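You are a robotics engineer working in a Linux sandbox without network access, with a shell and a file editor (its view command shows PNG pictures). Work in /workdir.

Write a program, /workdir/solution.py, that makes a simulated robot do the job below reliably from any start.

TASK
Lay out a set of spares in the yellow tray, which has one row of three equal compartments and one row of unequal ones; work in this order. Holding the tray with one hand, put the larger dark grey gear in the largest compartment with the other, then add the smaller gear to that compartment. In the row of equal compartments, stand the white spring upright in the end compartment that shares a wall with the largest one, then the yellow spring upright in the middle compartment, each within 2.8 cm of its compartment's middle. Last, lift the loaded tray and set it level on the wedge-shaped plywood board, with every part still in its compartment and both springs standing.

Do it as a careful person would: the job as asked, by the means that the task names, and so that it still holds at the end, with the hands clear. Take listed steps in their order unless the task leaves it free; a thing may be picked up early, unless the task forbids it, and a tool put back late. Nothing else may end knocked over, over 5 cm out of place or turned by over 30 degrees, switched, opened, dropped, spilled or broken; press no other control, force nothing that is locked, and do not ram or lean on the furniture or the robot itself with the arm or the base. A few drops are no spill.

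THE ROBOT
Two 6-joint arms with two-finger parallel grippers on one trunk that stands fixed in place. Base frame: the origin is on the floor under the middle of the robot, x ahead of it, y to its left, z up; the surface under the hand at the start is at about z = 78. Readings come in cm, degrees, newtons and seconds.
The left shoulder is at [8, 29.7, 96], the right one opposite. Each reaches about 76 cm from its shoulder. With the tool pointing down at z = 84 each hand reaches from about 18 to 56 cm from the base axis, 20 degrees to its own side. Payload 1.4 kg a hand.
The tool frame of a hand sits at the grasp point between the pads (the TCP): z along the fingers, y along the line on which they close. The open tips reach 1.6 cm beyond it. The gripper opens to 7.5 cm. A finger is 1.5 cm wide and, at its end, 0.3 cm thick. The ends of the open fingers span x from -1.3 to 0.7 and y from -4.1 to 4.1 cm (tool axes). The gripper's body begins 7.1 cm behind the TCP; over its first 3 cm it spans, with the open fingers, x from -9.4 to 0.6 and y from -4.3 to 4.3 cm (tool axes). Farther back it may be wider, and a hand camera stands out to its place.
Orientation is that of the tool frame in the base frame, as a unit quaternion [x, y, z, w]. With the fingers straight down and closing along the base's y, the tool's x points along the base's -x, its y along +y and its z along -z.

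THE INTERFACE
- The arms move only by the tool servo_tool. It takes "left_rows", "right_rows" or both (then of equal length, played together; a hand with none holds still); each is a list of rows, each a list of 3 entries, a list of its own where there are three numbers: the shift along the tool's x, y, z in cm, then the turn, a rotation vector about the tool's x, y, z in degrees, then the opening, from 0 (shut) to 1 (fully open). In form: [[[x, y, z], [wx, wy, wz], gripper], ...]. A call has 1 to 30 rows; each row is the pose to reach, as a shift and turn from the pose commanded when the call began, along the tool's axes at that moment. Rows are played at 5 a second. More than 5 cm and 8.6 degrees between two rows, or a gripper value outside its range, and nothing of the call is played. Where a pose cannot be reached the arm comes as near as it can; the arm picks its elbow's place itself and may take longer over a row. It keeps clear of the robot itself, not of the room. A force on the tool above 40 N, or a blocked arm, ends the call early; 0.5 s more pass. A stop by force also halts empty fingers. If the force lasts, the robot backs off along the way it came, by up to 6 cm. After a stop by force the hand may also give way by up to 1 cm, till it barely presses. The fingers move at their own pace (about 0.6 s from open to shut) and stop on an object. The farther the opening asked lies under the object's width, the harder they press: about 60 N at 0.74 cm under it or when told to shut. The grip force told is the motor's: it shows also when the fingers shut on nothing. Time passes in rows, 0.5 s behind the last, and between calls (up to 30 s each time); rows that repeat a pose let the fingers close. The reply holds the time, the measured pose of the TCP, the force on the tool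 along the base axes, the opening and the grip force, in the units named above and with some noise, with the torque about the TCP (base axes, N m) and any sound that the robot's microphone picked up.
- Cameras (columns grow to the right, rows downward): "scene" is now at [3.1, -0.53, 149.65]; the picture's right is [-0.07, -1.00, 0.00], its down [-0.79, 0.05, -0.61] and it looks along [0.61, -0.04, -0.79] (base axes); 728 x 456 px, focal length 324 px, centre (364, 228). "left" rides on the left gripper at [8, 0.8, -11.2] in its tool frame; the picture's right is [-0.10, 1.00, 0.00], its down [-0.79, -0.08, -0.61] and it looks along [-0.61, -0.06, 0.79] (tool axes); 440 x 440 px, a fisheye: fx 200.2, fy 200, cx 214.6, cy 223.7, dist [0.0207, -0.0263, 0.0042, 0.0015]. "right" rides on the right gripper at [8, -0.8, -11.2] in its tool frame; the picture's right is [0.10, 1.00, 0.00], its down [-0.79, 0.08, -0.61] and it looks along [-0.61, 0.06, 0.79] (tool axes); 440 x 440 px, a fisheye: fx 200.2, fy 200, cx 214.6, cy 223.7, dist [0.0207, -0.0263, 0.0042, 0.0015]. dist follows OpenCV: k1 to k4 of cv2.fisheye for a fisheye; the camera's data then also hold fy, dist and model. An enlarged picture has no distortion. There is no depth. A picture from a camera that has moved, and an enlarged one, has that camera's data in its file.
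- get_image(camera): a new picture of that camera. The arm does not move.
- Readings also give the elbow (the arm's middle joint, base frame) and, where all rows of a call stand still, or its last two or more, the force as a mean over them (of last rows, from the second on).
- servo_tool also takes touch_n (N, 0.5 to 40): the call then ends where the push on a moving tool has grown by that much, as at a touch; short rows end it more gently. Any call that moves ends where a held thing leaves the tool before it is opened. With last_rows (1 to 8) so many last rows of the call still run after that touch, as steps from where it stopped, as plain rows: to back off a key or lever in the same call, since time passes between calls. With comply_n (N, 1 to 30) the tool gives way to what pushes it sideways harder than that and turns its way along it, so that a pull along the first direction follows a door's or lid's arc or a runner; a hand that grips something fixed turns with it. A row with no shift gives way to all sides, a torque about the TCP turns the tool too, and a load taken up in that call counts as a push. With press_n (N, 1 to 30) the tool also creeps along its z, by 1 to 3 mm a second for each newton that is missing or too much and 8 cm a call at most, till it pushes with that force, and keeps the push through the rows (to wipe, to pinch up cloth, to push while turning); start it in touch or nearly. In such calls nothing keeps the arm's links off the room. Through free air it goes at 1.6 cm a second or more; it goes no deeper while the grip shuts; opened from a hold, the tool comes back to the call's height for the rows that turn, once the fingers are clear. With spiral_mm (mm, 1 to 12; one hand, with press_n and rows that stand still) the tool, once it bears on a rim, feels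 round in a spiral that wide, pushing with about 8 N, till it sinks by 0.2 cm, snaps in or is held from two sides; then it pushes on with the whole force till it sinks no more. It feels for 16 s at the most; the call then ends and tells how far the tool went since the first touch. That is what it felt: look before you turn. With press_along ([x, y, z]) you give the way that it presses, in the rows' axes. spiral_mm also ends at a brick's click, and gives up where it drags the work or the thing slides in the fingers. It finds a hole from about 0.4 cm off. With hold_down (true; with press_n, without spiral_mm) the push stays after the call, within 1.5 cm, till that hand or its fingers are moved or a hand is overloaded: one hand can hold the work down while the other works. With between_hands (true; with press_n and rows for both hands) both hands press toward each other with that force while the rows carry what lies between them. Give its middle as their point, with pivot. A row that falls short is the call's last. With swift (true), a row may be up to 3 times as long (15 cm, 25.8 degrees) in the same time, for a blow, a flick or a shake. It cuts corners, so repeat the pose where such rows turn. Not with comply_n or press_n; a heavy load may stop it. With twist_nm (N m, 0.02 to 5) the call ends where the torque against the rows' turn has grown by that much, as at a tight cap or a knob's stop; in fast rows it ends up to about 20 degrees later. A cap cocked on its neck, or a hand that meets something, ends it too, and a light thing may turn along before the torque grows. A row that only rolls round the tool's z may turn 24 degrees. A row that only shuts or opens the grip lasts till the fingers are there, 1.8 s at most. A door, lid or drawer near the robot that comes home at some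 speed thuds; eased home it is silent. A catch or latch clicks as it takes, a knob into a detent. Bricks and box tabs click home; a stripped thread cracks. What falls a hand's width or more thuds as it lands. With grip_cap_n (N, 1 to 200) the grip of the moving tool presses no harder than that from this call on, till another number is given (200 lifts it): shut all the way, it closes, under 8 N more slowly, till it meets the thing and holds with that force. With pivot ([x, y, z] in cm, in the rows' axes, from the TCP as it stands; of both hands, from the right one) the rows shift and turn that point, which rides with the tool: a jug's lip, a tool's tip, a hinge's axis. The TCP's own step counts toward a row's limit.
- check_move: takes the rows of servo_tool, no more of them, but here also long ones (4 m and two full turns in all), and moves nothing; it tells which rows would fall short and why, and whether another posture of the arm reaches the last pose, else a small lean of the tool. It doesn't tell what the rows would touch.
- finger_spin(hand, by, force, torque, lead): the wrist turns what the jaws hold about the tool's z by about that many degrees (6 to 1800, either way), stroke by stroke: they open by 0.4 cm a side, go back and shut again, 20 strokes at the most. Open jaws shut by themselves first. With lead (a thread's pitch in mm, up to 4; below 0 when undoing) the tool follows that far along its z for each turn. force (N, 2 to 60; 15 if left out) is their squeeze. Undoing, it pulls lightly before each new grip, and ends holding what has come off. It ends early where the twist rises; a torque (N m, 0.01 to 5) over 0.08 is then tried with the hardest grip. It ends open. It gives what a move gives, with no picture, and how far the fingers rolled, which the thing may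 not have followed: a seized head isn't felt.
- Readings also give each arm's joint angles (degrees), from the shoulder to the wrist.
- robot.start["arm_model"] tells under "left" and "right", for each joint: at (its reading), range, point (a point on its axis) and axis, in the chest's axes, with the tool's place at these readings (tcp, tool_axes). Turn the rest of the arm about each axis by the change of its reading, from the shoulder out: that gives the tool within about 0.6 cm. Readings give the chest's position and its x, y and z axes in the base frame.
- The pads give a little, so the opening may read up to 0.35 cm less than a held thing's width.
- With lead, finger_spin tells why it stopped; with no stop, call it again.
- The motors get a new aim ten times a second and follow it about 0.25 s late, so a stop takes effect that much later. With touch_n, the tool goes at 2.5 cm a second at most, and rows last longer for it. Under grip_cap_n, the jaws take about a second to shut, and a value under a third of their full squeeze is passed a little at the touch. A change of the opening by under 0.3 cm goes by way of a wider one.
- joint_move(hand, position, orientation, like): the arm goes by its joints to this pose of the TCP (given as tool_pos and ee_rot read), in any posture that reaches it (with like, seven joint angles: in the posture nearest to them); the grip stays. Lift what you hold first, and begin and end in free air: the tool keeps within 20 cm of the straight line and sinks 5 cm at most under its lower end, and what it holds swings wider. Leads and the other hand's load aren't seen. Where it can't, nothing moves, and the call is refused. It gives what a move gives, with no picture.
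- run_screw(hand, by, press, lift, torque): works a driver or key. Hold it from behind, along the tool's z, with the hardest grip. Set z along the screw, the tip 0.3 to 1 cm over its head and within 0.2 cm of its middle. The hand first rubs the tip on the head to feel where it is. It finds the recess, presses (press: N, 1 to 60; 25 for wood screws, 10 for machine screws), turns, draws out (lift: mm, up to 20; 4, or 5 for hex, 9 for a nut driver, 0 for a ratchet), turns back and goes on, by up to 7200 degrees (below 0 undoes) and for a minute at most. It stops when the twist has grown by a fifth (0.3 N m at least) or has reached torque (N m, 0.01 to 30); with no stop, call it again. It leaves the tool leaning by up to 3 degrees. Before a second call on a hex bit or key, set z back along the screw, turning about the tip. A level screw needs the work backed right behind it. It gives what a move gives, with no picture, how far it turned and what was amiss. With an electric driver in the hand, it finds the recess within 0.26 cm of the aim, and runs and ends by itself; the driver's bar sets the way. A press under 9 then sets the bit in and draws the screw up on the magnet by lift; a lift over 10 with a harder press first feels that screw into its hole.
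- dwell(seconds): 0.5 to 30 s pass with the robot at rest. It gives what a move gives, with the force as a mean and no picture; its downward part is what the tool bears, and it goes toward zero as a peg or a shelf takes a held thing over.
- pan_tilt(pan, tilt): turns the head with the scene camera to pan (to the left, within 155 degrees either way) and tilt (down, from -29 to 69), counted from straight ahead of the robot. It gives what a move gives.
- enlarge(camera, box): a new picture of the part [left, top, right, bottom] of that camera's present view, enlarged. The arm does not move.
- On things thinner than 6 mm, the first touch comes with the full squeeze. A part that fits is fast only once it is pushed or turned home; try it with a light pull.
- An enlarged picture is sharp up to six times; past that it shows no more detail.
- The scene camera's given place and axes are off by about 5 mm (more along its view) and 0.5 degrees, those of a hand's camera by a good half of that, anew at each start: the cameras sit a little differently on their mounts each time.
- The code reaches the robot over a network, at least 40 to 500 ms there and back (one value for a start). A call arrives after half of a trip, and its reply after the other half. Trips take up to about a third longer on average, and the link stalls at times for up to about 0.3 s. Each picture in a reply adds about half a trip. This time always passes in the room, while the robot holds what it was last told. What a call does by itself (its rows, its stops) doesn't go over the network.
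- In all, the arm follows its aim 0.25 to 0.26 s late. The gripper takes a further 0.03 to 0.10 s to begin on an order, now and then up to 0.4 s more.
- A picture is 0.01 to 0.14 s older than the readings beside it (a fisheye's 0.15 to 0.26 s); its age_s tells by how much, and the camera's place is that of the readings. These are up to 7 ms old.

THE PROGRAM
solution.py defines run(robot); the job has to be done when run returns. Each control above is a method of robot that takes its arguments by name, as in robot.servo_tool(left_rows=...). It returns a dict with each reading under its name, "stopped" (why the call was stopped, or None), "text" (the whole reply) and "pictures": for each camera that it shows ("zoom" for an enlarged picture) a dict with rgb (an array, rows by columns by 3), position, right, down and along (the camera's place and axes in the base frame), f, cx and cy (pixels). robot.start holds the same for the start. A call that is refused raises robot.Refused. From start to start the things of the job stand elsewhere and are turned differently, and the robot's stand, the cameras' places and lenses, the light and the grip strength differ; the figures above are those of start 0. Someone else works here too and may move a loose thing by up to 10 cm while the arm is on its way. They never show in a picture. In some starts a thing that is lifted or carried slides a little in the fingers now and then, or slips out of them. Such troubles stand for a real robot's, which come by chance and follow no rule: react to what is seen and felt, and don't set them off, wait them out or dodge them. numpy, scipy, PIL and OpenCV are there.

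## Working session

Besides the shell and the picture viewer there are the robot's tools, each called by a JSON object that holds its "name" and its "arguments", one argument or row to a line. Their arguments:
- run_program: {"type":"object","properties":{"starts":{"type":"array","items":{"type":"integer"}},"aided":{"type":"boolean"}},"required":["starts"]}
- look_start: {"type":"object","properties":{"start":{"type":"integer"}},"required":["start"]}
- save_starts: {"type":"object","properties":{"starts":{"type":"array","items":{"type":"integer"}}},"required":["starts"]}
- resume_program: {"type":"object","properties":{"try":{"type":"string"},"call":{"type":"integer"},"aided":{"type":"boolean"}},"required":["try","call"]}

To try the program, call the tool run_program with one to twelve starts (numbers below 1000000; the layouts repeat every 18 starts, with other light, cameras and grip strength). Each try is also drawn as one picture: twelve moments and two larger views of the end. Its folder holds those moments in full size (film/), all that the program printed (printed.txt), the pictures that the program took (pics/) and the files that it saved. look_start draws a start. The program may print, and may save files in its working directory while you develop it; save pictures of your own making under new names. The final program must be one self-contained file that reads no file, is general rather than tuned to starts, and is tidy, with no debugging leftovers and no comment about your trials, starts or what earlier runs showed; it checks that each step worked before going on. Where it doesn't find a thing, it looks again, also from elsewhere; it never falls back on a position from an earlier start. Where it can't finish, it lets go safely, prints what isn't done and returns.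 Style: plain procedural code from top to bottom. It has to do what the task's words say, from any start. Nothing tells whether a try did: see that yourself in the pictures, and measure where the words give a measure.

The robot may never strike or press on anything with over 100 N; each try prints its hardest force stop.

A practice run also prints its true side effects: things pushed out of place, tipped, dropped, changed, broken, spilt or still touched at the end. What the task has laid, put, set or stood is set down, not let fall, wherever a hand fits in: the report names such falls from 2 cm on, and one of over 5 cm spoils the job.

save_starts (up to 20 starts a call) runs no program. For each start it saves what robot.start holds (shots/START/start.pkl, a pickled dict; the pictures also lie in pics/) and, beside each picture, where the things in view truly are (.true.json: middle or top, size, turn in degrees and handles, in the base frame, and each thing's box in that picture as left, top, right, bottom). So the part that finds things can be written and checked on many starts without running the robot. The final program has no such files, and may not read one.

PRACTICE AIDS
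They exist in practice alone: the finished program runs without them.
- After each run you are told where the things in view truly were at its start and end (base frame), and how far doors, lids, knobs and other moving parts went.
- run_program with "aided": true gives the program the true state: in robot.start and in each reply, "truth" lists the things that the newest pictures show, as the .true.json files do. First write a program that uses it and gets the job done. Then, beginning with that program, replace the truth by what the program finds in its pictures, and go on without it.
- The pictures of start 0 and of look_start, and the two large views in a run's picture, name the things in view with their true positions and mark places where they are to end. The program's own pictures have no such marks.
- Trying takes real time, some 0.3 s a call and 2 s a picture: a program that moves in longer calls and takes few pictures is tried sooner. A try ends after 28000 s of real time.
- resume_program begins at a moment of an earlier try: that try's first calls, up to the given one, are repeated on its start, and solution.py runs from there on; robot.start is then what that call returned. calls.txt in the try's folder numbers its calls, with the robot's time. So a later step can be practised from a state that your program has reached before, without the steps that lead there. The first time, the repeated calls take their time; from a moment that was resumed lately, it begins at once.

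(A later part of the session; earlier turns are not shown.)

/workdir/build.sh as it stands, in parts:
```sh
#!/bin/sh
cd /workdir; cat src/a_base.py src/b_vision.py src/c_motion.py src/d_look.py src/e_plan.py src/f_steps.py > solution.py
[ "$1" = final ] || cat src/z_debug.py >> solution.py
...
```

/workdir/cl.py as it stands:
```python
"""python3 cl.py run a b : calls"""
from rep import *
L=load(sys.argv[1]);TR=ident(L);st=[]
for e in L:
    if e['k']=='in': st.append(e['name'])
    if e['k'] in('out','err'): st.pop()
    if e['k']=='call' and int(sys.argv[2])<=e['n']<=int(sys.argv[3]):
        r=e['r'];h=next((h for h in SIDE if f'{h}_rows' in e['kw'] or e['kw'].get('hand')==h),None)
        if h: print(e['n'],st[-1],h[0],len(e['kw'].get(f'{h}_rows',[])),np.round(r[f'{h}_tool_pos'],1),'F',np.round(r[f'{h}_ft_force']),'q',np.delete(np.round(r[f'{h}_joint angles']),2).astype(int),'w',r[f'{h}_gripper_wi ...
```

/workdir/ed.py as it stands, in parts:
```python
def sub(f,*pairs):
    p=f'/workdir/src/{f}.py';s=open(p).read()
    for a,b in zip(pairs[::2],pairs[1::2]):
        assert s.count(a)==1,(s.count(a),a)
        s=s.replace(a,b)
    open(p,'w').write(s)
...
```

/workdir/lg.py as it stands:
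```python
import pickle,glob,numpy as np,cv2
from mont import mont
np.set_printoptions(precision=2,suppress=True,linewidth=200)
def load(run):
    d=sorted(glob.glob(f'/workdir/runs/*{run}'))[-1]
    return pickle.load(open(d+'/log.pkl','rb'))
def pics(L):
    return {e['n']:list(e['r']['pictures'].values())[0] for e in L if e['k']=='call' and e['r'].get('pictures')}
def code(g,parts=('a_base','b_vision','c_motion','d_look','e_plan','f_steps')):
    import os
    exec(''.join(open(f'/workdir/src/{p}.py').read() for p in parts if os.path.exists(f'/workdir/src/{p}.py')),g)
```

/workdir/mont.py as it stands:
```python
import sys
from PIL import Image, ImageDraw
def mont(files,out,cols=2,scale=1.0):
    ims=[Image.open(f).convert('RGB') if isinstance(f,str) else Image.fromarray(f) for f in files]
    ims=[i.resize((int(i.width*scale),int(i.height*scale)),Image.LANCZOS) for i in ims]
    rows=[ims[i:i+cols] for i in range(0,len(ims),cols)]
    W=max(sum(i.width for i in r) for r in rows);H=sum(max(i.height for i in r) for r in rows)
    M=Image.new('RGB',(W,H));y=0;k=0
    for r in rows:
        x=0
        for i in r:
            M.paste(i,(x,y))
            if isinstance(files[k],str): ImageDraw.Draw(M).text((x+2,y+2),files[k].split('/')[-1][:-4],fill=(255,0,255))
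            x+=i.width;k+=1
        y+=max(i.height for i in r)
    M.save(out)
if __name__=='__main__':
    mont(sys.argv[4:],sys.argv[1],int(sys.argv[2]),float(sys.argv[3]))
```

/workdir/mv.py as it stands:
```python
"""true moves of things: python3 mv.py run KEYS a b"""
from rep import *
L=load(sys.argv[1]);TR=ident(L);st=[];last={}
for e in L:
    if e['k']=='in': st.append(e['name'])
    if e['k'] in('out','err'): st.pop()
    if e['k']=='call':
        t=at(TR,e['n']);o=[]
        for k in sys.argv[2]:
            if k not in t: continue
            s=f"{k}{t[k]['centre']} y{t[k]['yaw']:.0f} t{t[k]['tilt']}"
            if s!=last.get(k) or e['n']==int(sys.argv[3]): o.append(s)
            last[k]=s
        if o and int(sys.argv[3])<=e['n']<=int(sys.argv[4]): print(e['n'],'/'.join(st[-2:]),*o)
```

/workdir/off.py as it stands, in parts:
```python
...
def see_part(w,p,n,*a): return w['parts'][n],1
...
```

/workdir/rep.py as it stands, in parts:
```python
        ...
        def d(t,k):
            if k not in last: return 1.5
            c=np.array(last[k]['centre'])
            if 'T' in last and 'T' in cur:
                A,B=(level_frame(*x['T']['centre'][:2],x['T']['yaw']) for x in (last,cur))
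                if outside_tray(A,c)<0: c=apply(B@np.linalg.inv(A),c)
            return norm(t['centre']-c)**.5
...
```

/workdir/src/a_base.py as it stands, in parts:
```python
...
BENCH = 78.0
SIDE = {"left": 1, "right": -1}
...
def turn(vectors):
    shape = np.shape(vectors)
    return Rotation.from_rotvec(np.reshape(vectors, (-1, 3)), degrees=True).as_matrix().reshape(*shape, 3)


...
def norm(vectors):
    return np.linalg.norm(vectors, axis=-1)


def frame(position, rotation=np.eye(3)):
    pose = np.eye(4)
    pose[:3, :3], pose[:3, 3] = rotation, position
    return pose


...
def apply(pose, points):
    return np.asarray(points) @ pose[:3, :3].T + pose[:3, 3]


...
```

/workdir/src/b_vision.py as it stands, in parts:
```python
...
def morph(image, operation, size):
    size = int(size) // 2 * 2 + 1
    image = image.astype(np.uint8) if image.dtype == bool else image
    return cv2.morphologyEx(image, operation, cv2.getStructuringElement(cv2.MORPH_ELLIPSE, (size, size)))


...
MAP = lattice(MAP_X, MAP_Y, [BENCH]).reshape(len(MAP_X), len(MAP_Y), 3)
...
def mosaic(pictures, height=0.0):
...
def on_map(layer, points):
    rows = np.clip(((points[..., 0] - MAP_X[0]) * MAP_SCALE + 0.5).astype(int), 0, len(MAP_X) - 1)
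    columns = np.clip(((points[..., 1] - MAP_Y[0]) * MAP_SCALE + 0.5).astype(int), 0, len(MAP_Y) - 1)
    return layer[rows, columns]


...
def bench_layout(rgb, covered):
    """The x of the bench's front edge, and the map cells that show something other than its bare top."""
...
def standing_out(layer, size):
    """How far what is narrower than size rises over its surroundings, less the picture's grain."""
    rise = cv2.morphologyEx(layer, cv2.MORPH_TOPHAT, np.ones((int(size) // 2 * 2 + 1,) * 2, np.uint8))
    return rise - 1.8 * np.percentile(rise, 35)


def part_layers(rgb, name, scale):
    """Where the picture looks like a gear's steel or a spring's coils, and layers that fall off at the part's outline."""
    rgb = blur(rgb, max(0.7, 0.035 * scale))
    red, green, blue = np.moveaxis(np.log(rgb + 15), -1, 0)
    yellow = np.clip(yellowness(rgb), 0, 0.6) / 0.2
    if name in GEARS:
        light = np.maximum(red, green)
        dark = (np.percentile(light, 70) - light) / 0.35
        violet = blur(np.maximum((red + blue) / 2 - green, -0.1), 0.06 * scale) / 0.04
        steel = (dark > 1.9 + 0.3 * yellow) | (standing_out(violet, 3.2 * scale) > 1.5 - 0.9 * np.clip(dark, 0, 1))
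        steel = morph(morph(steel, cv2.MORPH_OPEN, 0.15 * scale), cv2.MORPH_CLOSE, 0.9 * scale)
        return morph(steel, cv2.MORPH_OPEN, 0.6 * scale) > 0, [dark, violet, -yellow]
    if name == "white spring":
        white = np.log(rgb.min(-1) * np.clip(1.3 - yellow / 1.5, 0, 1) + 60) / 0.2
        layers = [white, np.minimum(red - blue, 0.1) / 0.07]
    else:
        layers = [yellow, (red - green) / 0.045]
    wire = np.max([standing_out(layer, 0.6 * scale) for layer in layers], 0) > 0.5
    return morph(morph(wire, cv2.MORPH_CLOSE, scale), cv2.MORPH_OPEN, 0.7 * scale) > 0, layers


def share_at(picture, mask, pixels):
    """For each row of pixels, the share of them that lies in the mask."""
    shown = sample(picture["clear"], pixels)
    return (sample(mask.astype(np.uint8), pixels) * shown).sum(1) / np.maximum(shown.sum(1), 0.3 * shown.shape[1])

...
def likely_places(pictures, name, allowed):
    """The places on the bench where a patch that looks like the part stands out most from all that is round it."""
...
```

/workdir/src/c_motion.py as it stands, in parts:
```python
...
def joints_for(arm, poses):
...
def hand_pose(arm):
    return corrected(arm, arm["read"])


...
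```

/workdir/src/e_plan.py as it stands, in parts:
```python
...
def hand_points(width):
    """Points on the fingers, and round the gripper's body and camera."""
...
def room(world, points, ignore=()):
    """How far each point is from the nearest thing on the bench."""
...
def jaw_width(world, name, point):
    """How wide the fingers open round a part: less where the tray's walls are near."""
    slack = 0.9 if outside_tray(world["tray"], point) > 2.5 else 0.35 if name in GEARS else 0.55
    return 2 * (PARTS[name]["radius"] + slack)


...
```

View /workdir/v/a.png

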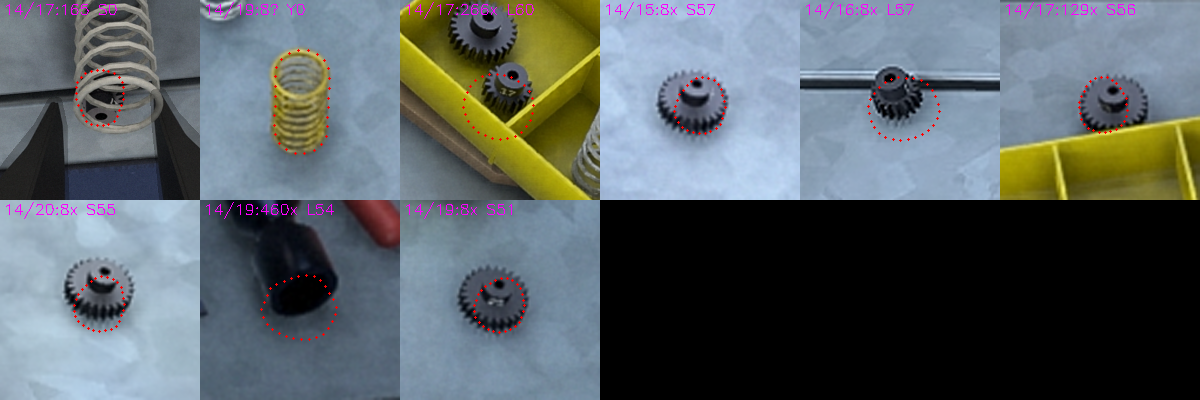

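```bash
cd /workdir && cat > t20.py <<'E'
from tp import *
c=[c for c in pickle.load(open('ds/014_start19.pkl','rb')) if c['tag']=='14/19:8'][0];w=c['w'];t=c['true']['yellow spring'][0]
print(w['edge'],t,on_map(w['clutter'],t),likely_places(c['tiles'],'yellow spring',np.ones(MAP.shape[:2],bool)))
rgb,cov=mosaic(c['tiles']);e,odd=bench_layout(rgb,cov)
im=rgb.astype(np.uint8).copy();im2=im.copy();im2[odd]=(255,0,0);im2[w['clutter']<0]=(0,0,255)
cv2.imwrite('v/a.png',np.vstack([im,im2])[...,::-1])
E
python3 t20.py
```

```text
36.66666666666676 [42.59 -1.45 80.2 ] 24.953846 [[ 31.83 -54.    78.  ]
 [ 68.   -56.17  78.  ]
 [ 71.    42.17  78.  ]
 [ 32.33  52.33  78.  ]
 [ 70.67  13.    78.  ]
 [ 29.33  52.33  78.  ]
 [ 70.83 -65.    78.  ]
 [ 50.5    2.    78.  ]]
```

View /workdir/v/a.png

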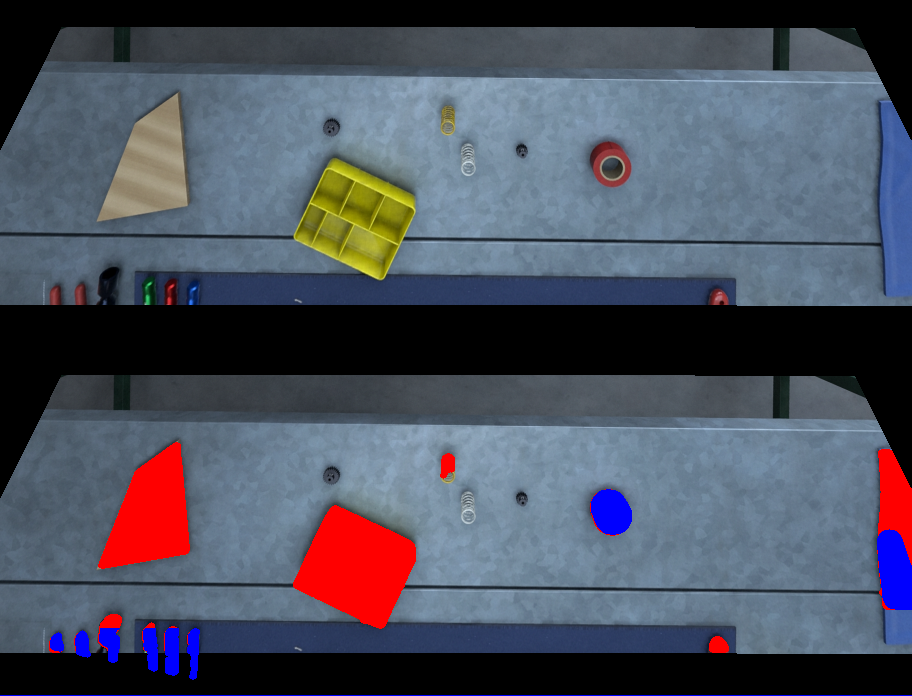

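```bash
cd /workdir && cat > t20.py <<'E'
from tp import *
c=[c for c in pickle.load(open('ds/014_start19.pkl','rb')) if c['tag']=='14/19:8'][0];w=c['w'];t=c['true']['yellow spring'][0]
p=c['tiles'][2];scale = p["f"] * -p["pose"][2, 2] / (p["pose"][2, 3] - BENCH)
al,ls=part_layers(p['rgb'],'yellow spring',scale)
g=lambda l:np.dstack(3*[np.clip(l,0,255).astype(np.uint8)])
mont([p['rgb'],g(al*255),g(standing_out(ls[0],.6*scale)*255),g(standing_out(ls[1],.6*scale)*255)],'v/a.png',2,1)
print(see_part(dict(w,parts={}),p,'yellow spring',t,1.2))
E
python3 t20.py
```

```text
(array([[ 1.  ,  0.  ,  0.  , 42.67],
       [ 0.  ,  1.  ,  0.  , -1.37],
       [ 0.  ,  0.  ,  1.  , 80.25],
       [ 0.  ,  0.  ,  0.  ,  1.  ]]), np.float64(0.7393592019875843))
```

View /workdir/v/a.png

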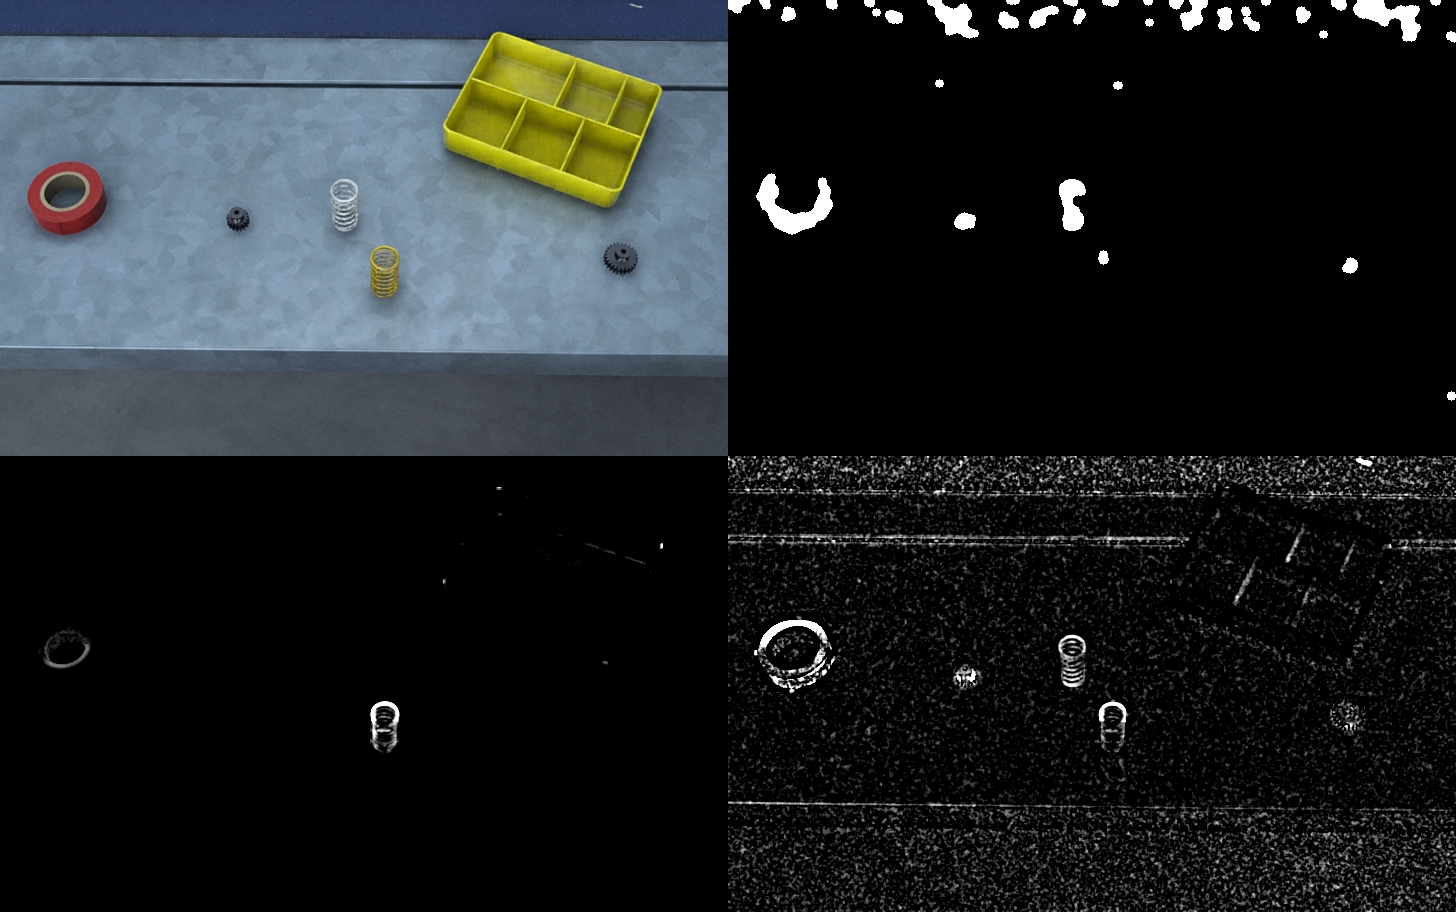

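```bash
cd /workdir && cat ed.py && python3 - <<'E'
from ed import *
sub('b_vision','''    wire = np.max([standing_out(layer, 0.6 * scale) for layer in layers], 0) > 0.5
    return morph(morph(wire, cv2.MORPH_CLOSE, scale), cv2.MORPH_OPEN, 0.7 * scale) > 0, layers
''','''    wire = np.max([standing_out(layer, 0.6 * scale) for layer in layers], 0) > 0.5
    if name == "yellow spring":
        wire |= (yellow > 0.8) & (ndimage.uniform_filter(np.float32(yellow > 0.8), int(8 * scale)) < 0.22)
    coils = morph(wire, cv2.MORPH_CLOSE, scale) > 0
    holes = ndimage.label(~coils)[0]
    coils |= np.bincount(holes.ravel())[holes] < 3 * scale ** 2
    return morph(coils, cv2.MORPH_OPEN, 0.7 * scale) > 0, layers
''')
E
ls ds; time python3 tp.py sh
```

```text
def sub(f,*pairs):
    p=f'/workdir/src/{f}.py';s=open(p).read()
    for a,b in zip(pairs[::2],pairs[1::2]):
        assert s.count(a)==1,(s.count(a),a)
        s=s.replace(a,b)
    open(p,'w').write(s)
def fn(f,text,after=None):
    """replace (or insert after `after`) the top-level function(s) in text"""
    import re
    p=f'/workdir/src/{f}.py';s=open(p).read()
    def where(name):
        a=s.find(f'\ndef {name}(')
        if a<0: return None
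        m=re.search(r'\n\n\n(?=\S)',s[a+1:]);return a+1,(a+1+m.start() if m else len(s.rstrip('\n')))
    for t in re.split(r'\n\n\n(?=def )',text.strip('\n')):
        name=re.match(r'def (\w+)',t).group(1);w=where(name)
        if w: s=s[:w[0]]+t+s[w[1]:]
        else:
            w=where(after);s=s[:w[1]]+'\n\n\n'+t+s[w[1]:]
        after=name
    open(p,'w').write(s)
def rm(f,name):
    import re
    p=f'/workdir/src/{f}.py';s=open(p).read();a=s.index(f'\ndef {name}(');m=re.search(r'\n\n\n(?=\S)',s[a+1:])
    open(p,'w').write(s[:a+1]+s[a+1+m.end():] if m else s[:a-1])
009_start0.pkl
009_start16.pkl
009_start3.pkl
010_start1.pkl
010_start2.pkl
010_start4.pkl
010_start5.pkl
010_start6.pkl
010_start7.pkl
011_start11.pkl
011_start12.pkl
011_start13.pkl
011_start8.pkl
011_start9.pkl
012_start10.pkl
012_start8.pkl
012_start9.pkl
013_start10.pkl
013_start11.pkl
013_start12.pkl
013_start13.pkl
013_start14.pkl
013_start15.pkl
014_start15.pkl
014_start16.pkl
014_start17.pkl
014_start18.pkl
014_start19.pkl
014_start20.pkl
hand larger gear true 53 55 61 63 71 71 76 76 | false 0 0 0 0 0 0 0 0
hand smaller gear true 0 0 0 0 20 33 44 46 | false 0 0 0 0
hand white spring true 0 60 66 69 79 80 85 86 | false
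hand yellow spring true 67 67 68 70 72 73 73 74 | false 88 62 1 1 0 0 0 0
head larger gear true 68 68 70 75 77 80 81 81 | false 80 80 79 63 60 58 57 57
head smaller gear true 77 77 78 78 79 79 80 80 | false 77 68 65 62 62 62 62 62
head white spring true 68 69 78 85 85 85 85 85 | false 66 65 52 52 52 51 48 47
head yellow spring true 54 58 60 62 65 66 67 68 | false 56 25 19 18 18 17 15 15
cpu 6.7 12.8
82 pictures
real	4m26.354s
user	8m27.836s
sys	0m10.220s
```

View /workdir/v/a.png

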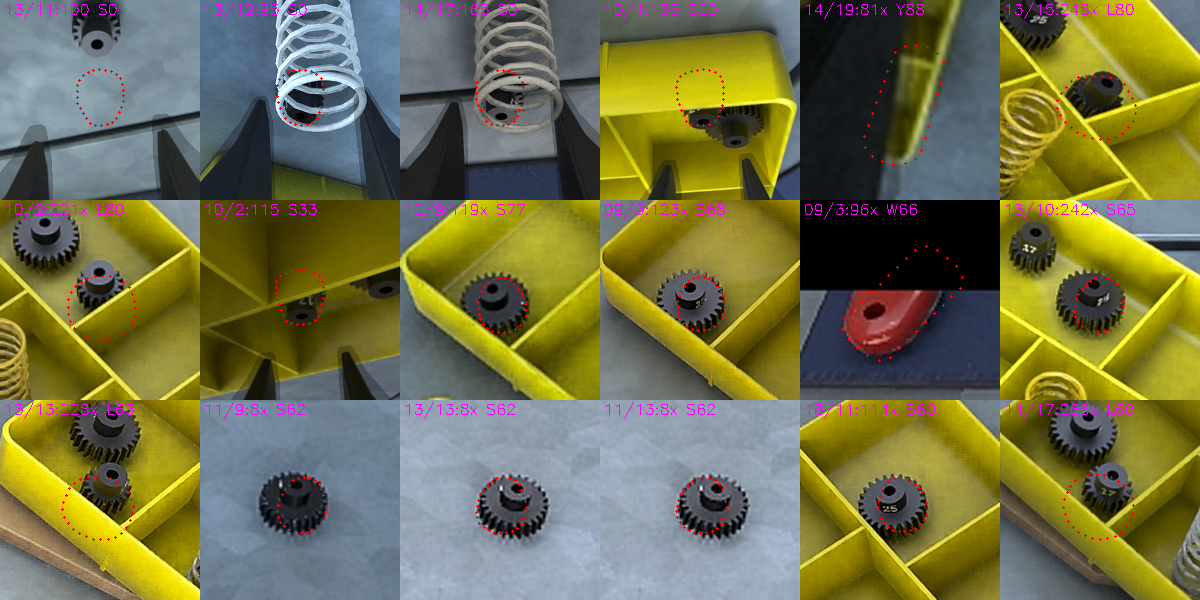

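```bash
cd /workdir && python3 mv.py 014_start17 LTSab 60 170; python3 cl.py 014_start17 64 76;python3 cl.py 014_start17 100 116; python3 gh.py runs/014_start17; cat gh.py
```

```text
60 grip_tray/hand_look L[55.4, -1.4, 78.7] y-86 t0 T[44.9, 5.3, 79.5] y100 t0 S[59.3, 34.4, 78.7] y-153 t0 a[55.1, 35.2, 80.2] y31 t0 b[53.4, 30.4, 80.2] y48 t0
61 grip_tray/move T[44.8, 5.3, 79.5] y100 t0
63 grip_tray/set_fingers T[44.6, 5.0, 79.6] y102 t0
65 travel/swing T[44.6, 5.0, 79.6] y103 t1
66 hover/travel T[44.5, 5.0, 79.6] y103 t1
73 pick_up/move T[44.5, 5.0, 79.6] y103 t0
74 pick_up/move T[44.4, 5.1, 79.6] y103 t0
76 pick_up/set_fingers L[55.6, -3.5, 78.7] y-102 t0
77 let_go/set_fingers T[44.3, 5.1, 79.6] y103 t0
81 let_go/set_fingers T[44.3, 5.4, 79.5] y102 t0
82 let_go/move T[43.8, 4.8, 79.5] y100 t0
99 grip_tray/set_fingers T[43.8, 4.7, 79.7] y101 t1
101 travel/swing T[43.8, 4.6, 79.7] y101 t1
106 pick_up/move L[55.6, -3.6, 78.8] y-102 t0
107 pick_up/move L[55.6, -3.7, 78.7] y-102 t0
110 pick_up/move L[55.6, -3.7, 78.8] y-102 t0
111 pick_up/move L[55.5, -3.6, 78.8] y-103 t0
112 pick_up/move L[55.5, -3.6, 78.8] y-102 t0
113 pick_up/set_fingers L[56.7, -3.6, 78.7] y-102 t0
114 pick_up/move L[55.5, -2.6, 80.6] y-102 t5 T[43.9, 4.6, 79.7] y101 t1
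115 hover/travel L[53.5, 3.6, 78.7] y-123 t0 T[43.8, 4.6, 79.7] y101 t1
120 let_go/set_fingers T[43.8, 4.6, 79.5] y101 t0
136 grip_tray/set_fingers T[43.8, 4.5, 79.6] y101 t1
141 look_at_part/hand_close_up T[43.8, 4.6, 79.6] y101 t1
146 pick_up/move L[53.6, 3.7, 78.7] y-122 t0
147 pick_up/set_fingers L[54.4, 4.1, 78.8] y-122 t0
148 pick_up/move L[54.2, 4.3, 82.3] y-122 t1
149 hover/travel L[46.6, 9.3, 82.4] y-47 t2
151 set_down/move L[47.6, 9.1, 82.6] y-47 t1
152 set_down/move L[47.3, 9.2, 80.1] y-47 t1
154 set_down/move L[47.2, 9.2, 79.3] y-47 t1 T[43.8, 4.6, 79.6] y101 t0
155 let_go/set_fingers L[47.2, 9.2, 79.2] y-47 t0
169 pick_up/set_fingers S[59.3, 34.3, 78.8] y-154 t0
170 pick_up/move S[59.2, 34.4, 82.8] y-154 t1
65 swing l 0 [38.8 35.8 97.9] F [5. 2. 2.] q [-10   4 100  55  90   0] w 1.98 
66 travel l 30 [55.6 -0.4 83.8] F [-2.  0.  2.] q [ 28  62  46  45  69 -35] w 4.46 
69 move l 8 [55.5 -0.8 80.4] F [0. 1. 2.] q [ 28  65  47  42  68 -35] w 4.46 
70 move l 4 [55.5 -0.8 80.3] F [-2.  0.  1.] q [ 28  66  45  43  68 -35] w 4.46 
73 move l 6 [55.7 -0.9 80.2] F [ 7. -3.  1.] q [ 28  65  49  39  68 -35] w 4.46 
74 move l 5 [55.5 -0.8 80.3] F [ 3.  0. -0.] q [ 28  64  50  39  68 -35] w 4.46 
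75 move l 6 [55.4 -0.7 80.3] F [ 6. -1.  4.] q [ 28  64  50  39  68 -35] w 4.46 
76 set_fingers l 3 [54.1 -0.3 79.5] F [-2.  2.  2.] q [ 28  64  50  42  67 -34] w 0.0 
101 swing l 0 [38.8 35.8 98. ] F [ 1.  1. -0.] q [-10   4 100  55  90   0] w 0.99 
102 travel l 30 [56.4 -2.5 83.3] F [0. 0. 1.] q [ 26  66  42  43  56 -42] w 4.49 
103 travel l 2 [56.4 -2.5 83.3] F [1. 0. 2.] q [ 26  66  42  43  56 -42] w 4.49 
106 move l 8 [56.6 -2.6 80.1] F [-6.  2.  2.] q [ 26  69  44  38  55 -42] w 4.49 
107 move l 4 [56.5 -2.8 80.1] F [-8.  4.  2.] q [ 26  69  43  39  55 -42] w 4.49 
110 move l 5 [56.7 -2.5 80.1] F [ 1. -2.  1.] q [ 26  70  41  40  55 -43] w 4.49 
111 move l 4 [56.3 -2.7 80.1] F [ 1. -1.  3.] q [ 26  70  41  41  55 -44] w 4.49 
112 move l 5 [56.5 -2.5 80. ] F [-3.  2.  4.] q [ 26  70  41  41  55 -43] w 4.49 
113 set_fingers l 3 [56.7 -2.7 80.1] F [ 8. -3.  3.] q [ 26  70  42  39  54 -42] w 1.09 
114 move l 7 [55.6 -2.1 82.1] F [-2.  1. -0.] q [ 26  70  34  51  57 -44] w 1.09 
115 travel l 22 [51.6  6.2 83.7] F [ 1. -0.  0.] q [ 21  41  87  21  60 -36] w 0.0 stopped in row 16 (left hand):
116 set_fingers l 3 [51.6  6.2 83.6] F [-3.  1.  0.] q [ 21  41  87  21  60 -36] w 0.99 
14/17 l t36 z0.80 F4 d1.5 w0.0; l t45 z0.72 F4 d0.4 w1.1; l t25 z0.13 F1 d0.1 w2.6; l t21 z0.03 F1 d0.1 w1.8;
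"""gear grips: believed tip height over the floor, force, slide on closing"""
from rep import *
for r in sys.argv[1:]:
    r=os.path.basename(r);L=load(r);o=[];cur=None
    for e in L:
        if e['k']=='call' and e['name']=='servo_tool': last=e['r']
        if e['k']=='in' and e['name']=='pick_up' and 'gear' in e['a'][2]: cur=e
        if cur and e['k']=='in' and e['name']=='set_fingers':
            h=e['a'][1];a=e['state'][h];H=hand_pose(a);z=apply(H,hand_points(a['width']))[:,2].min()-BENCH;F=last[f'{h}_ft_force'][2]
        if cur and e['k']=='out' and e['name']=='set_fingers':
            if e['a'][2]==0: o.append(f"{h[0]} t{np.degrees(np.arccos(-H[2,2])):.0f} z{z:.2f} F{F:.0f} d{apart(H,hand_pose(e['state'][h]))[0]:.1f} w{e['state'][h]['width']:.1f};")
            cur=None
    print(f"{r[1:3]}/{r[9:]}",*o)
```

```bash
cd /workdir && cat > t21.py <<'E'
"""believed room at grips: python3 t21.py runs/..."""
from rep import *
for r in sys.argv[1:]:
    r=os.path.basename(r);L=load(r);o=[];W=L[-1]['world'];cur=None
    for e in L:
        if e['k']=='out' and e['name']=='plan_transfer': pc=e['r'][0]
        if e['k']=='in' and e['name']=='pick_up':
            cur=e;w=dict(W,**e['state']);n=e['a'][2];g=e['a'][3];r0=room(w,apply(g,hand_points(jaw_width(w,n,w['parts'][n][:3,3]))),[n]).min()
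        if cur and e['k']=='in' and e['name']=='move': tg=e['a'][2]
        if cur and e['k']=='in' and e['name']=='set_fingers':
            w=dict(W,**e['state']);a=w[e['a'][1]];H=hand_pose(a)
            if e['a'][2]==0: o.append(f"{n[0].upper()} r{r0:.1f}/{room(w,apply(H,hand_points(a['width'])),[n]).min():.1f} up{H[2,3]-tg[2,3]:.2f} off{norm(H[:2,3]-tg[:2,3]):.1f} e{joints_for(a,a['read'])[2]:.0f};")
            cur=None
    print(f"{r[1:3]}/{r[9:]}",*o)
E
python3 t21.py runs/013* runs/014*
```

```text
13/10 L r2.2/2.2 up0.25 off0.2 e98; L r2.5/2.4 up-0.09 off0.1 e101; L r3.5/3.5 up0.03 off0.1 e141; S r3.5/3.9 up0.56 off0.6 e42; S r3.5/3.5 up0.04 off0.2 e50; W r3.5/3.5 up-0.00 off0.0 e96; Y r7.5/7.8 up0.25 off0.1 e114;
13/11 L r4.2/4.3 up0.08 off0.1 e72; L r2.2/2.1 up-0.02 off0.0 e93; S r1.5/1.7 up0.21 off0.2 e37; W r1.2/1.2 up-0.04 off0.2 e64; Y r3.3/2.9 up-0.38 off0.4 e63;
13/12 L r5.0/5.0 up0.00 off0.0 e122; L r2.0/2.0 up-0.00 off0.0 e117; S r1.2/1.0 up-0.16 off0.2 e81; W r5.5/5.6 up-0.12 off0.1 e74; Y r4.8/4.6 up-0.35 off0.3 e111;
13/13 L r5.8/6.1 up0.44 off0.4 e90; L r4.4/4.5 up-0.14 off0.3 e123; S r1.1/1.2 up-0.08 off0.3 e102; W r2.3/2.2 up-0.11 off0.1 e68; Y r3.6/3.7 up0.13 off0.4 e89;
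13/14 L r2.9/2.9 up0.19 off0.2 e51; L r2.3/2.2 up0.45 off0.1 e69; S r2.2/2.4 up-0.17 off0.3 e73; W r5.3/6.3 up1.07 off0.6 e59; Y r1.4/1.3 up-0.08 off0.1 e89;
13/15 L r6.1/5.8 up-0.05 off0.3 e55; L r2.0/1.9 up0.01 off0.2 e56; L r2.6/2.7 up0.28 off0.3 e55; S r1.0/1.0 up0.00 off0.2 e118; W r1.2/1.2 up-0.05 off0.1 e49; Y r5.1/5.1 up-0.08 off0.1 e102;
14/15
14/16 L r8.0/8.0 up0.04 off0.1 e131; L r2.3/2.2 up0.35 off0.5 e118; S r1.8/1.7 up-0.01 off0.1 e87; W r5.8/5.6 up-0.46 off0.3 e66; Y r1.2/1.1 up-0.06 off0.1 e98;
14/17 L r-0.1/-0.1 up0.73 off0.4 e50; L r0.9/1.2 up0.62 off0.1 e41; L r0.2/0.2 up0.03 off0.1 e53; S r1.2/1.2 up-0.07 off0.2 e56; W r1.1/0.8 up-0.40 off0.2 e63; Y r7.9/7.9 up0.02 off0.0 e72;
14/18 L r2.0/1.9 up0.01 off0.1 e120; S r1.4/1.3 up-0.10 off0.1 e91; W r5.6/5.5 up-0.03 off0.2 e83; Y r3.5/3.4 up-0.04 off0.0 e112;
14/19 L r13.6/13.7 up0.01 off0.1 e134; S r1.6/1.5 up-0.12 off0.1 e77; L r3.4/3.4 up-0.02 off0.0 e132; S r3.7/3.7 up0.20 off0.3 e129; W r1.6/1.5 up0.29 off0.2 e76; Y r5.6/6.0 up-0.28 off0.4 e90;
14/20 L r8.4/8.5 up-0.03 off0.0 e83; L r1.7/1.6 up-0.15 off0.2 e87; S r1.6/1.4 up-0.12 off0.3 e54; W r3.7/3.4 up-0.48 off0.2 e52; Y r1.3/1.3 up0.04 off0.0 e93;
```

```bash
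cd /workdir && cat > t22.py <<'E'
"""moves within pick_ups: error after each follow: python3 t22.py runs/..."""
from rep import *
for r in sys.argv[1:]:
    r=os.path.basename(r);L=load(r);W=L[-1]['world'];cur=None
    for e in L:
        if e['k']=='in' and e['name']=='pick_up':
            cur=e;n=e['a'][2];g=e['a'][3];o=[f"{r[1:3]}/{r[9:]}@{e['n']} {n[0].upper()} as{norm((g@e['a'][4])[:3,3]-e['state']['parts'][n][:3,3]):.1f}"]
        if cur and e['k']=='in' and e['name']=='move': n0=e['n'];b=hand_pose(e['state'][e['a'][1]])[:3,3]-e['a'][2][:3,3]
        if cur and e['k']=='out' and e['name']=='move': d=hand_pose(e['state'][e['a'][1]])[:3,3]-e['a'][2][:3,3];o.append(f"{b.round(1)}>{e['n']-n0}>{d.round(1)}")
        if cur and e['k']=='in' and e['name']=='set_fingers':
            if abs(d[2])>.3: print(*o)
            cur=None
E
python3 t22.py runs/013* runs/014*
```

```text
13/10@108 S as0.0 [0.2 0.1 3.8]>2>[-0.1 -0.1 -0.1] [-0.3  0.1 -0.1]>2>[-0.6 -0.2 -0.7] [-0.6 -0.2 -0.1]>1>[0.6 0.2 0.6]
13/11@203 Y as0.0 [0.1 0.4 3.2]>2>[-0.   0.1 -0.3] [-0.   0.1 -0.3]>2>[0.8 0.  0.6] [0.8 0.  1.2]>1>[-0.4 -0.1 -0.4]
13/12@139 Y as0.0 [ 0.2 -0.4  3.4]>2>[ 0.2 -0.2  0.1] [ 0.3 -0.1  0.1]>2>[0.2 0.  0.3] [0.2 0.  0.9]>1>[-0.2 -0.1 -0.3]
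13/13@44 L as0.0 [-0.  -0.1  2.6]>1>[-0.1 -0.  -0. ] [-0.1 -0.  -0. ]>0>[-0.1 -0.  -0. ] [-0.1 -0.   0.6]>1>[0.4 0.1 0.4]
13/13@75 L as0.0
13/14@74 L as0.0 [0.  0.1 3.4]>2>[ 0.1  0.2 -0.2] [ 0.1 -0.1 -0.3]>2>[ 0.2 -0.1  0.1] [ 0.2 -0.1  0.7]>1>[ 0.1 -0.1  0.4]
13/14@123 W as0.0 [-0.3  0.   3. ]>2>[ 0.   0.1 -0.2] [ 0.1 -0.1 -0.3]>2>[-0.3 -0.   0.1] [-0.3 -0.   0.7]>1>[0.6 0.  1.1]
14/16@53 L as0.0 [-0.2  0.5  2.9]>2>[ 0.1  0.1 -0. ] [-0.1  0.2  0.1]>2>[-0.3  0.2 -0.3] [-0.3  0.2  0.3]>1>[ 0.5 -0.2  0.4]
14/16@104 W as0.0 [-0.2 -0.4  3.2]>2>[ 0.3 -0.3  0.1] [ 0.3 -0.4  0.1]>2>[ 0.7 -0.1  0.5] [ 0.7 -0.1  1.1]>1>[-0.3  0.1 -0.5]
14/17@64 L as0.0 [0.4 0.4 3.7]>2>[ 0.3 -0.   0.2] [ 0.5 -0.2  0.2]>2>[ 0.5 -0.1  0.2] [ 0.5 -0.1  0.8]>1>[ 0.4 -0.1  0.7]
14/17@100 L as0.9 [-0.   0.1  3.4]>2>[ 0.1 -0.1  0.2] [ 0.1 -0.3  0.1]>2>[-0.1 -0.2  0.1] [-0.1 -0.2  0.7]>1>[0.1 0.  0.6]
14/17@184 W as0.0 [0.1 0.5 3.5]>2>[ 0. -0. -0.] [ 0.  -0.  -0.1]>0>[ 0.  -0.  -0.1] [ 0.  -0.   0.5]>1>[-0.2  0.1 -0.4]
14/20@126 W as0.0 [-0.9 -0.4  2.4]>2>[-0.  -0.1 -0. ] [-0.  -0.3  0.1]>1>[ 0.1 -0.   0.1] [ 0.1 -0.   0.7]>1>[-0.2  0.1 -0.5]
```

```bash
cd /workdir; cat > t23.py <<'E'
from rep import *
D=[]
for r in sys.argv[1:]:
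    r=os.path.basename(r);L=load(r);W=L[-1]['world'];cmd={};prev={};calls=[]
    for e in L:
        if e['k']=='call' and e['name']=='joint_move':
            h=e['kw']['hand'];cmd[h]=frame(e['kw']['position'],Rotation.from_quat(e['kw']['orientation']).as_matrix())
        if e['k']=='call' and e['name']=='servo_tool':
            h='left' if 'left_rows' in e['kw'] else 'right'
            if h in cmd:
                tr=np.array([cmd[h]]+[cmd[h]@frame(x[0],turn(x[1])) for x in e['kw'][h+'_rows']]);cmd[h]=tr[-1]
                rd=frame(e['r'][h+'_tool_pos'],Rotation.from_quat(e['r'][h+'_ee_rot']).as_matrix())
                D.append(dict(run=r,n=e['n'],h=h,cmd=joints_for(W[h],tr),q=joints_for(W[h],rd),q0=prev[h],qq=np.delete(e['r'][h+'_joint angles'],2),stop=e['r']['stopped'],t=e['t']))
                if e['r']['stopped']: cmd.pop(h)
        if e['k'] in('call','start') and 'left_tool_pos' in e['r']:
            for h in SIDE: prev[h]=joints_for(W[h],frame(e['r'][h+'_tool_pos'],Rotation.from_quat(e['r'][h+'_ee_rot']).as_matrix()))
pickle.dump(D,open('v/D.pkl','wb'))
E
python3 t23.py runs/013* runs/014*; python3 - <<'E'
import pickle,numpy as np
np.set_printoptions(precision=2,suppress=True,linewidth=200,sign=' ',floatmode='fixed')
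D=pickle.load(open('/workdir/v/D.pkl','rb'))
for run,a,b in [('013_start10',108,122),('013_start14',123,138),('014_start16',53,66),('014_start16',104,118)]:
    print(run)
    for d in D:
        if d['run']==run and a<=d['n']<=b: print(d['n'],len(d['cmd']),'dcmd',(d['cmd'][-1]-d['cmd'][0])[:4],'dq',(d['q']-d['q0'])[:4],'cmd-q',(d['cmd'][-1]-d['q'])[:4])
E
```

```text
013_start10
109 21 dcmd [-32.99  15.93 -32.62  31.95] dq [-32.76  14.53 -33.68  32.91] cmd-q [-0.12  0.65  0.01  0.01]
112 9 dcmd [ 1.00  3.64  2.40 -3.68] dq [ 0.57  2.94  2.95 -4.00] cmd-q [ 0.31  1.35 -0.54  0.33]
113 5 dcmd [-0.05  0.24 -2.02  1.45] dq [ 0.04  0.62 -1.48  1.25] cmd-q [ 0.22  0.97 -1.08  0.52]
116 5 dcmd [ 0.32 -0.52 -0.02 -1.40] dq [ 0.31  0.53 -0.46 -1.22] cmd-q [ 0.24 -0.08 -0.64  0.34]
117 5 dcmd [-0.52 -0.65  1.65  1.82] dq [-0.17 -0.62  1.82  0.92] cmd-q [-0.12 -0.12 -0.81  1.24]
118 7 dcmd [ 0.53  1.43 -1.81 -2.17] dq [ 0.21  0.69 -2.46 -0.81] cmd-q [ 0.20  0.61 -0.16 -0.13]
119 4 dcmd [ 0.00  0.00  0.00  0.00] dq [-0.01  0.17 -0.27  0.09] cmd-q [ 0.21  0.44  0.11 -0.22]
120 8 dcmd [-0.56 -2.16 -6.19  9.37] dq [-0.21 -1.24 -4.67  8.35] cmd-q [-0.15 -0.48 -1.42  0.80]
121 24 dcmd [34.53  2.00 -4.15  5.34] dq [ 7.93 -8.24 13.58 -5.73] cmd-q [ 26.45   9.75 -19.15  11.88]
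013_start14
123 10 dcmd [-0.02 -5.80 -3.76  8.23] dq [-0.07 -4.53 -2.47  7.48] cmd-q [-0.04 -0.71 -1.10  0.80]
124 22 dcmd [-52.84 -29.05   0.10  49.05] dq [-52.80 -29.19  -0.62  49.56] cmd-q [-0.08 -0.57 -0.38  0.29]
127 17 dcmd [  6.19  51.10 -45.34 -10.01] dq [  5.92  49.70 -44.94  -9.91] cmd-q [ 0.24  1.13 -0.82  0.58]
130 8 dcmd [ 0.13  2.52  2.13 -4.33] dq [ 0.24  3.07  1.23 -3.47] cmd-q [ 0.13  0.57  0.08 -0.29]
131 5 dcmd [-0.55 -1.56  0.75 -0.81] dq [-0.21 -0.06  0.47 -0.77] cmd-q [-0.21 -0.93  0.36 -0.33]
134 5 dcmd [-0.11 -0.62  0.51 -0.11] dq [-0.09 -0.14  0.20 -0.17] cmd-q [-0.23 -1.40  0.66 -0.26]
135 5 dcmd [-0.02 -0.47  0.29  0.60] dq [-0.03 -1.21  1.45 -0.12] cmd-q [-0.23 -0.66 -0.49  0.45]
136 6 dcmd [ 0.07  2.22 -1.71 -1.55] dq [ 0.02  0.32 -0.98 -1.35] cmd-q [-0.18  1.24 -1.22  0.25]
137 4 dcmd [ 0.00  0.00  0.00  0.00] dq [-0.09  0.64 -0.97  0.14] cmd-q [-0.08  0.60 -0.25  0.11]
138 7 dcmd [ 0.49 -2.57 -4.90  9.35] dq [ 0.20 -1.04 -4.42  9.06] cmd-q [ 0.21 -0.93 -0.73  0.39]
014_start16
55 18 dcmd [ 34.79  15.98  15.53 -27.56] dq [ 34.97  15.66  14.83 -26.66] cmd-q [-0.02  0.67  0.14 -0.23]
58 9 dcmd [ 0.43  3.88  2.50 -7.07] dq [ 0.24  3.87  2.33 -6.95] cmd-q [ 0.17  0.68  0.32 -0.35]
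59 5 dcmd [ 0.20  0.05  0.16 -0.15] dq [ 0.14  0.15  0.05 -0.14] cmd-q [ 0.23  0.58  0.43 -0.36]
62 5 dcmd [ 0.14  0.22 -1.36 -0.16] dq [ 0.19  0.39 -0.57 -0.19] cmd-q [ 0.18  0.40 -0.36 -0.34]
63 5 dcmd [-0.42 -1.28  1.60  0.22] dq [-0.21 -0.08  1.00 -0.13] cmd-q [-0.03 -0.80  0.24  0.01]
64 6 dcmd [ 0.36  1.83 -1.24 -1.46] dq [ 0.12  0.59 -0.80 -1.17] cmd-q [ 0.21  0.45 -0.21 -0.28]
65 4 dcmd [ 0.00  0.00  0.00  0.00] dq [ 0.02 -0.06  0.11 -0.18] cmd-q [ 0.19  0.51 -0.32 -0.10]
66 8 dcmd [-0.01 -6.01 -3.98 10.09] dq [ 0.04 -4.70 -3.54  9.41] cmd-q [ 0.14 -0.80 -0.76  0.58]
014_start16
104 10 dcmd [-0.00 -5.82 -2.72  8.60] dq [ 0.02 -4.74 -2.24  7.80] cmd-q [-0.03 -0.80 -0.51  0.32]
105 20 dcmd [-34.08 -27.79  -1.96  48.80] dq [-34.01 -28.28  -1.76  48.69] cmd-q [-0.09 -0.32 -0.71  0.42]
108 21 dcmd [ 21.95  47.16 -40.61  -3.29] dq [ 22.07  47.25 -41.82  -2.27] cmd-q [ 0.13  0.31  0.59 -0.22]
111 9 dcmd [-0.88  1.45  4.85 -6.61] dq [-0.56  0.91  5.12 -6.44] cmd-q [-0.20  0.85  0.31 -0.39]
112 5 dcmd [ 0.54  0.60 -1.58 -0.13] dq [ 0.32  0.75 -0.83 -0.57] cmd-q [ 0.03  0.69 -0.44  0.05]
115 5 dcmd [-0.66 -1.24  1.55  1.60] dq [-0.43 -0.08  1.01  1.89] cmd-q [-0.21 -0.47  0.10 -0.24]
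116 6 dcmd [ 0.63 -0.09 -1.80 -2.32] dq [ 0.27 -0.14 -1.30 -2.25] cmd-q [ 0.16 -0.41 -0.39 -0.31]
117 8 dcmd [-0.50  1.53  2.63 -0.17] dq [-0.21  0.55  2.20 -0.58] cmd-q [-0.13  0.57  0.03  0.10]
118 4 dcmd [ 0.00  0.00  0.00  0.00] dq [ 0.00  0.21 -0.28  0.65] cmd-q [-0.13  0.36  0.31 -0.55]
```

```bash
cd /workdir && sed -n 128,138p runs/013_start14/calls.txt | cut -c1-150; python3 - <<'E'
from lg import *
L=load('013_start14')
rows=[e['kw'] for e in L if e['k']=='call' and e['n'] in(130,131,134,135,136)]
import json
src=open('src/a_base.py').read()+open('src/c_motion.py').read()
W=L[-1]['world'];h=list(rows[0])[0][:-5]
arm={k:(v.tolist() if hasattr(v,'tolist') else v) for k,v in W[h].items() if k in('base','step','lengths','zero','wrist','sense')}
src+=f'''
ROWS={rows!r}
ARM={{k:np.array(v) for k,v in {arm!r}.items()}}
def run(robot):
    np.set_printoptions(precision=2,suppress=True,linewidth=200,sign=' ',floatmode='fixed')
    def show(r): print(r['time_s'],joints_for(ARM,frame(r['{h}_tool_pos'],Rotation.from_quat(r['{h}_ee_rot']).as_matrix()))[:4],r['{h}_tool_pos'])
    for kw in ROWS:
        print('move');show(robot.servo_tool(**kw))
        for _ in range(5): show(robot.dwell(seconds=.5))
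'''
open('solution.py','w').write(src)
E
```

```text
128 201.3 s get_image
129 201.9 s enlarge
130 204.0 s servo_tool
131 205.4 s servo_tool
132 205.5 s get_image
133 206.0 s enlarge
134 207.5 s servo_tool
135 208.9 s servo_tool
136 210.5 s servo_tool
137 213.0 s servo_tool
138 214.8 s servo_tool
```

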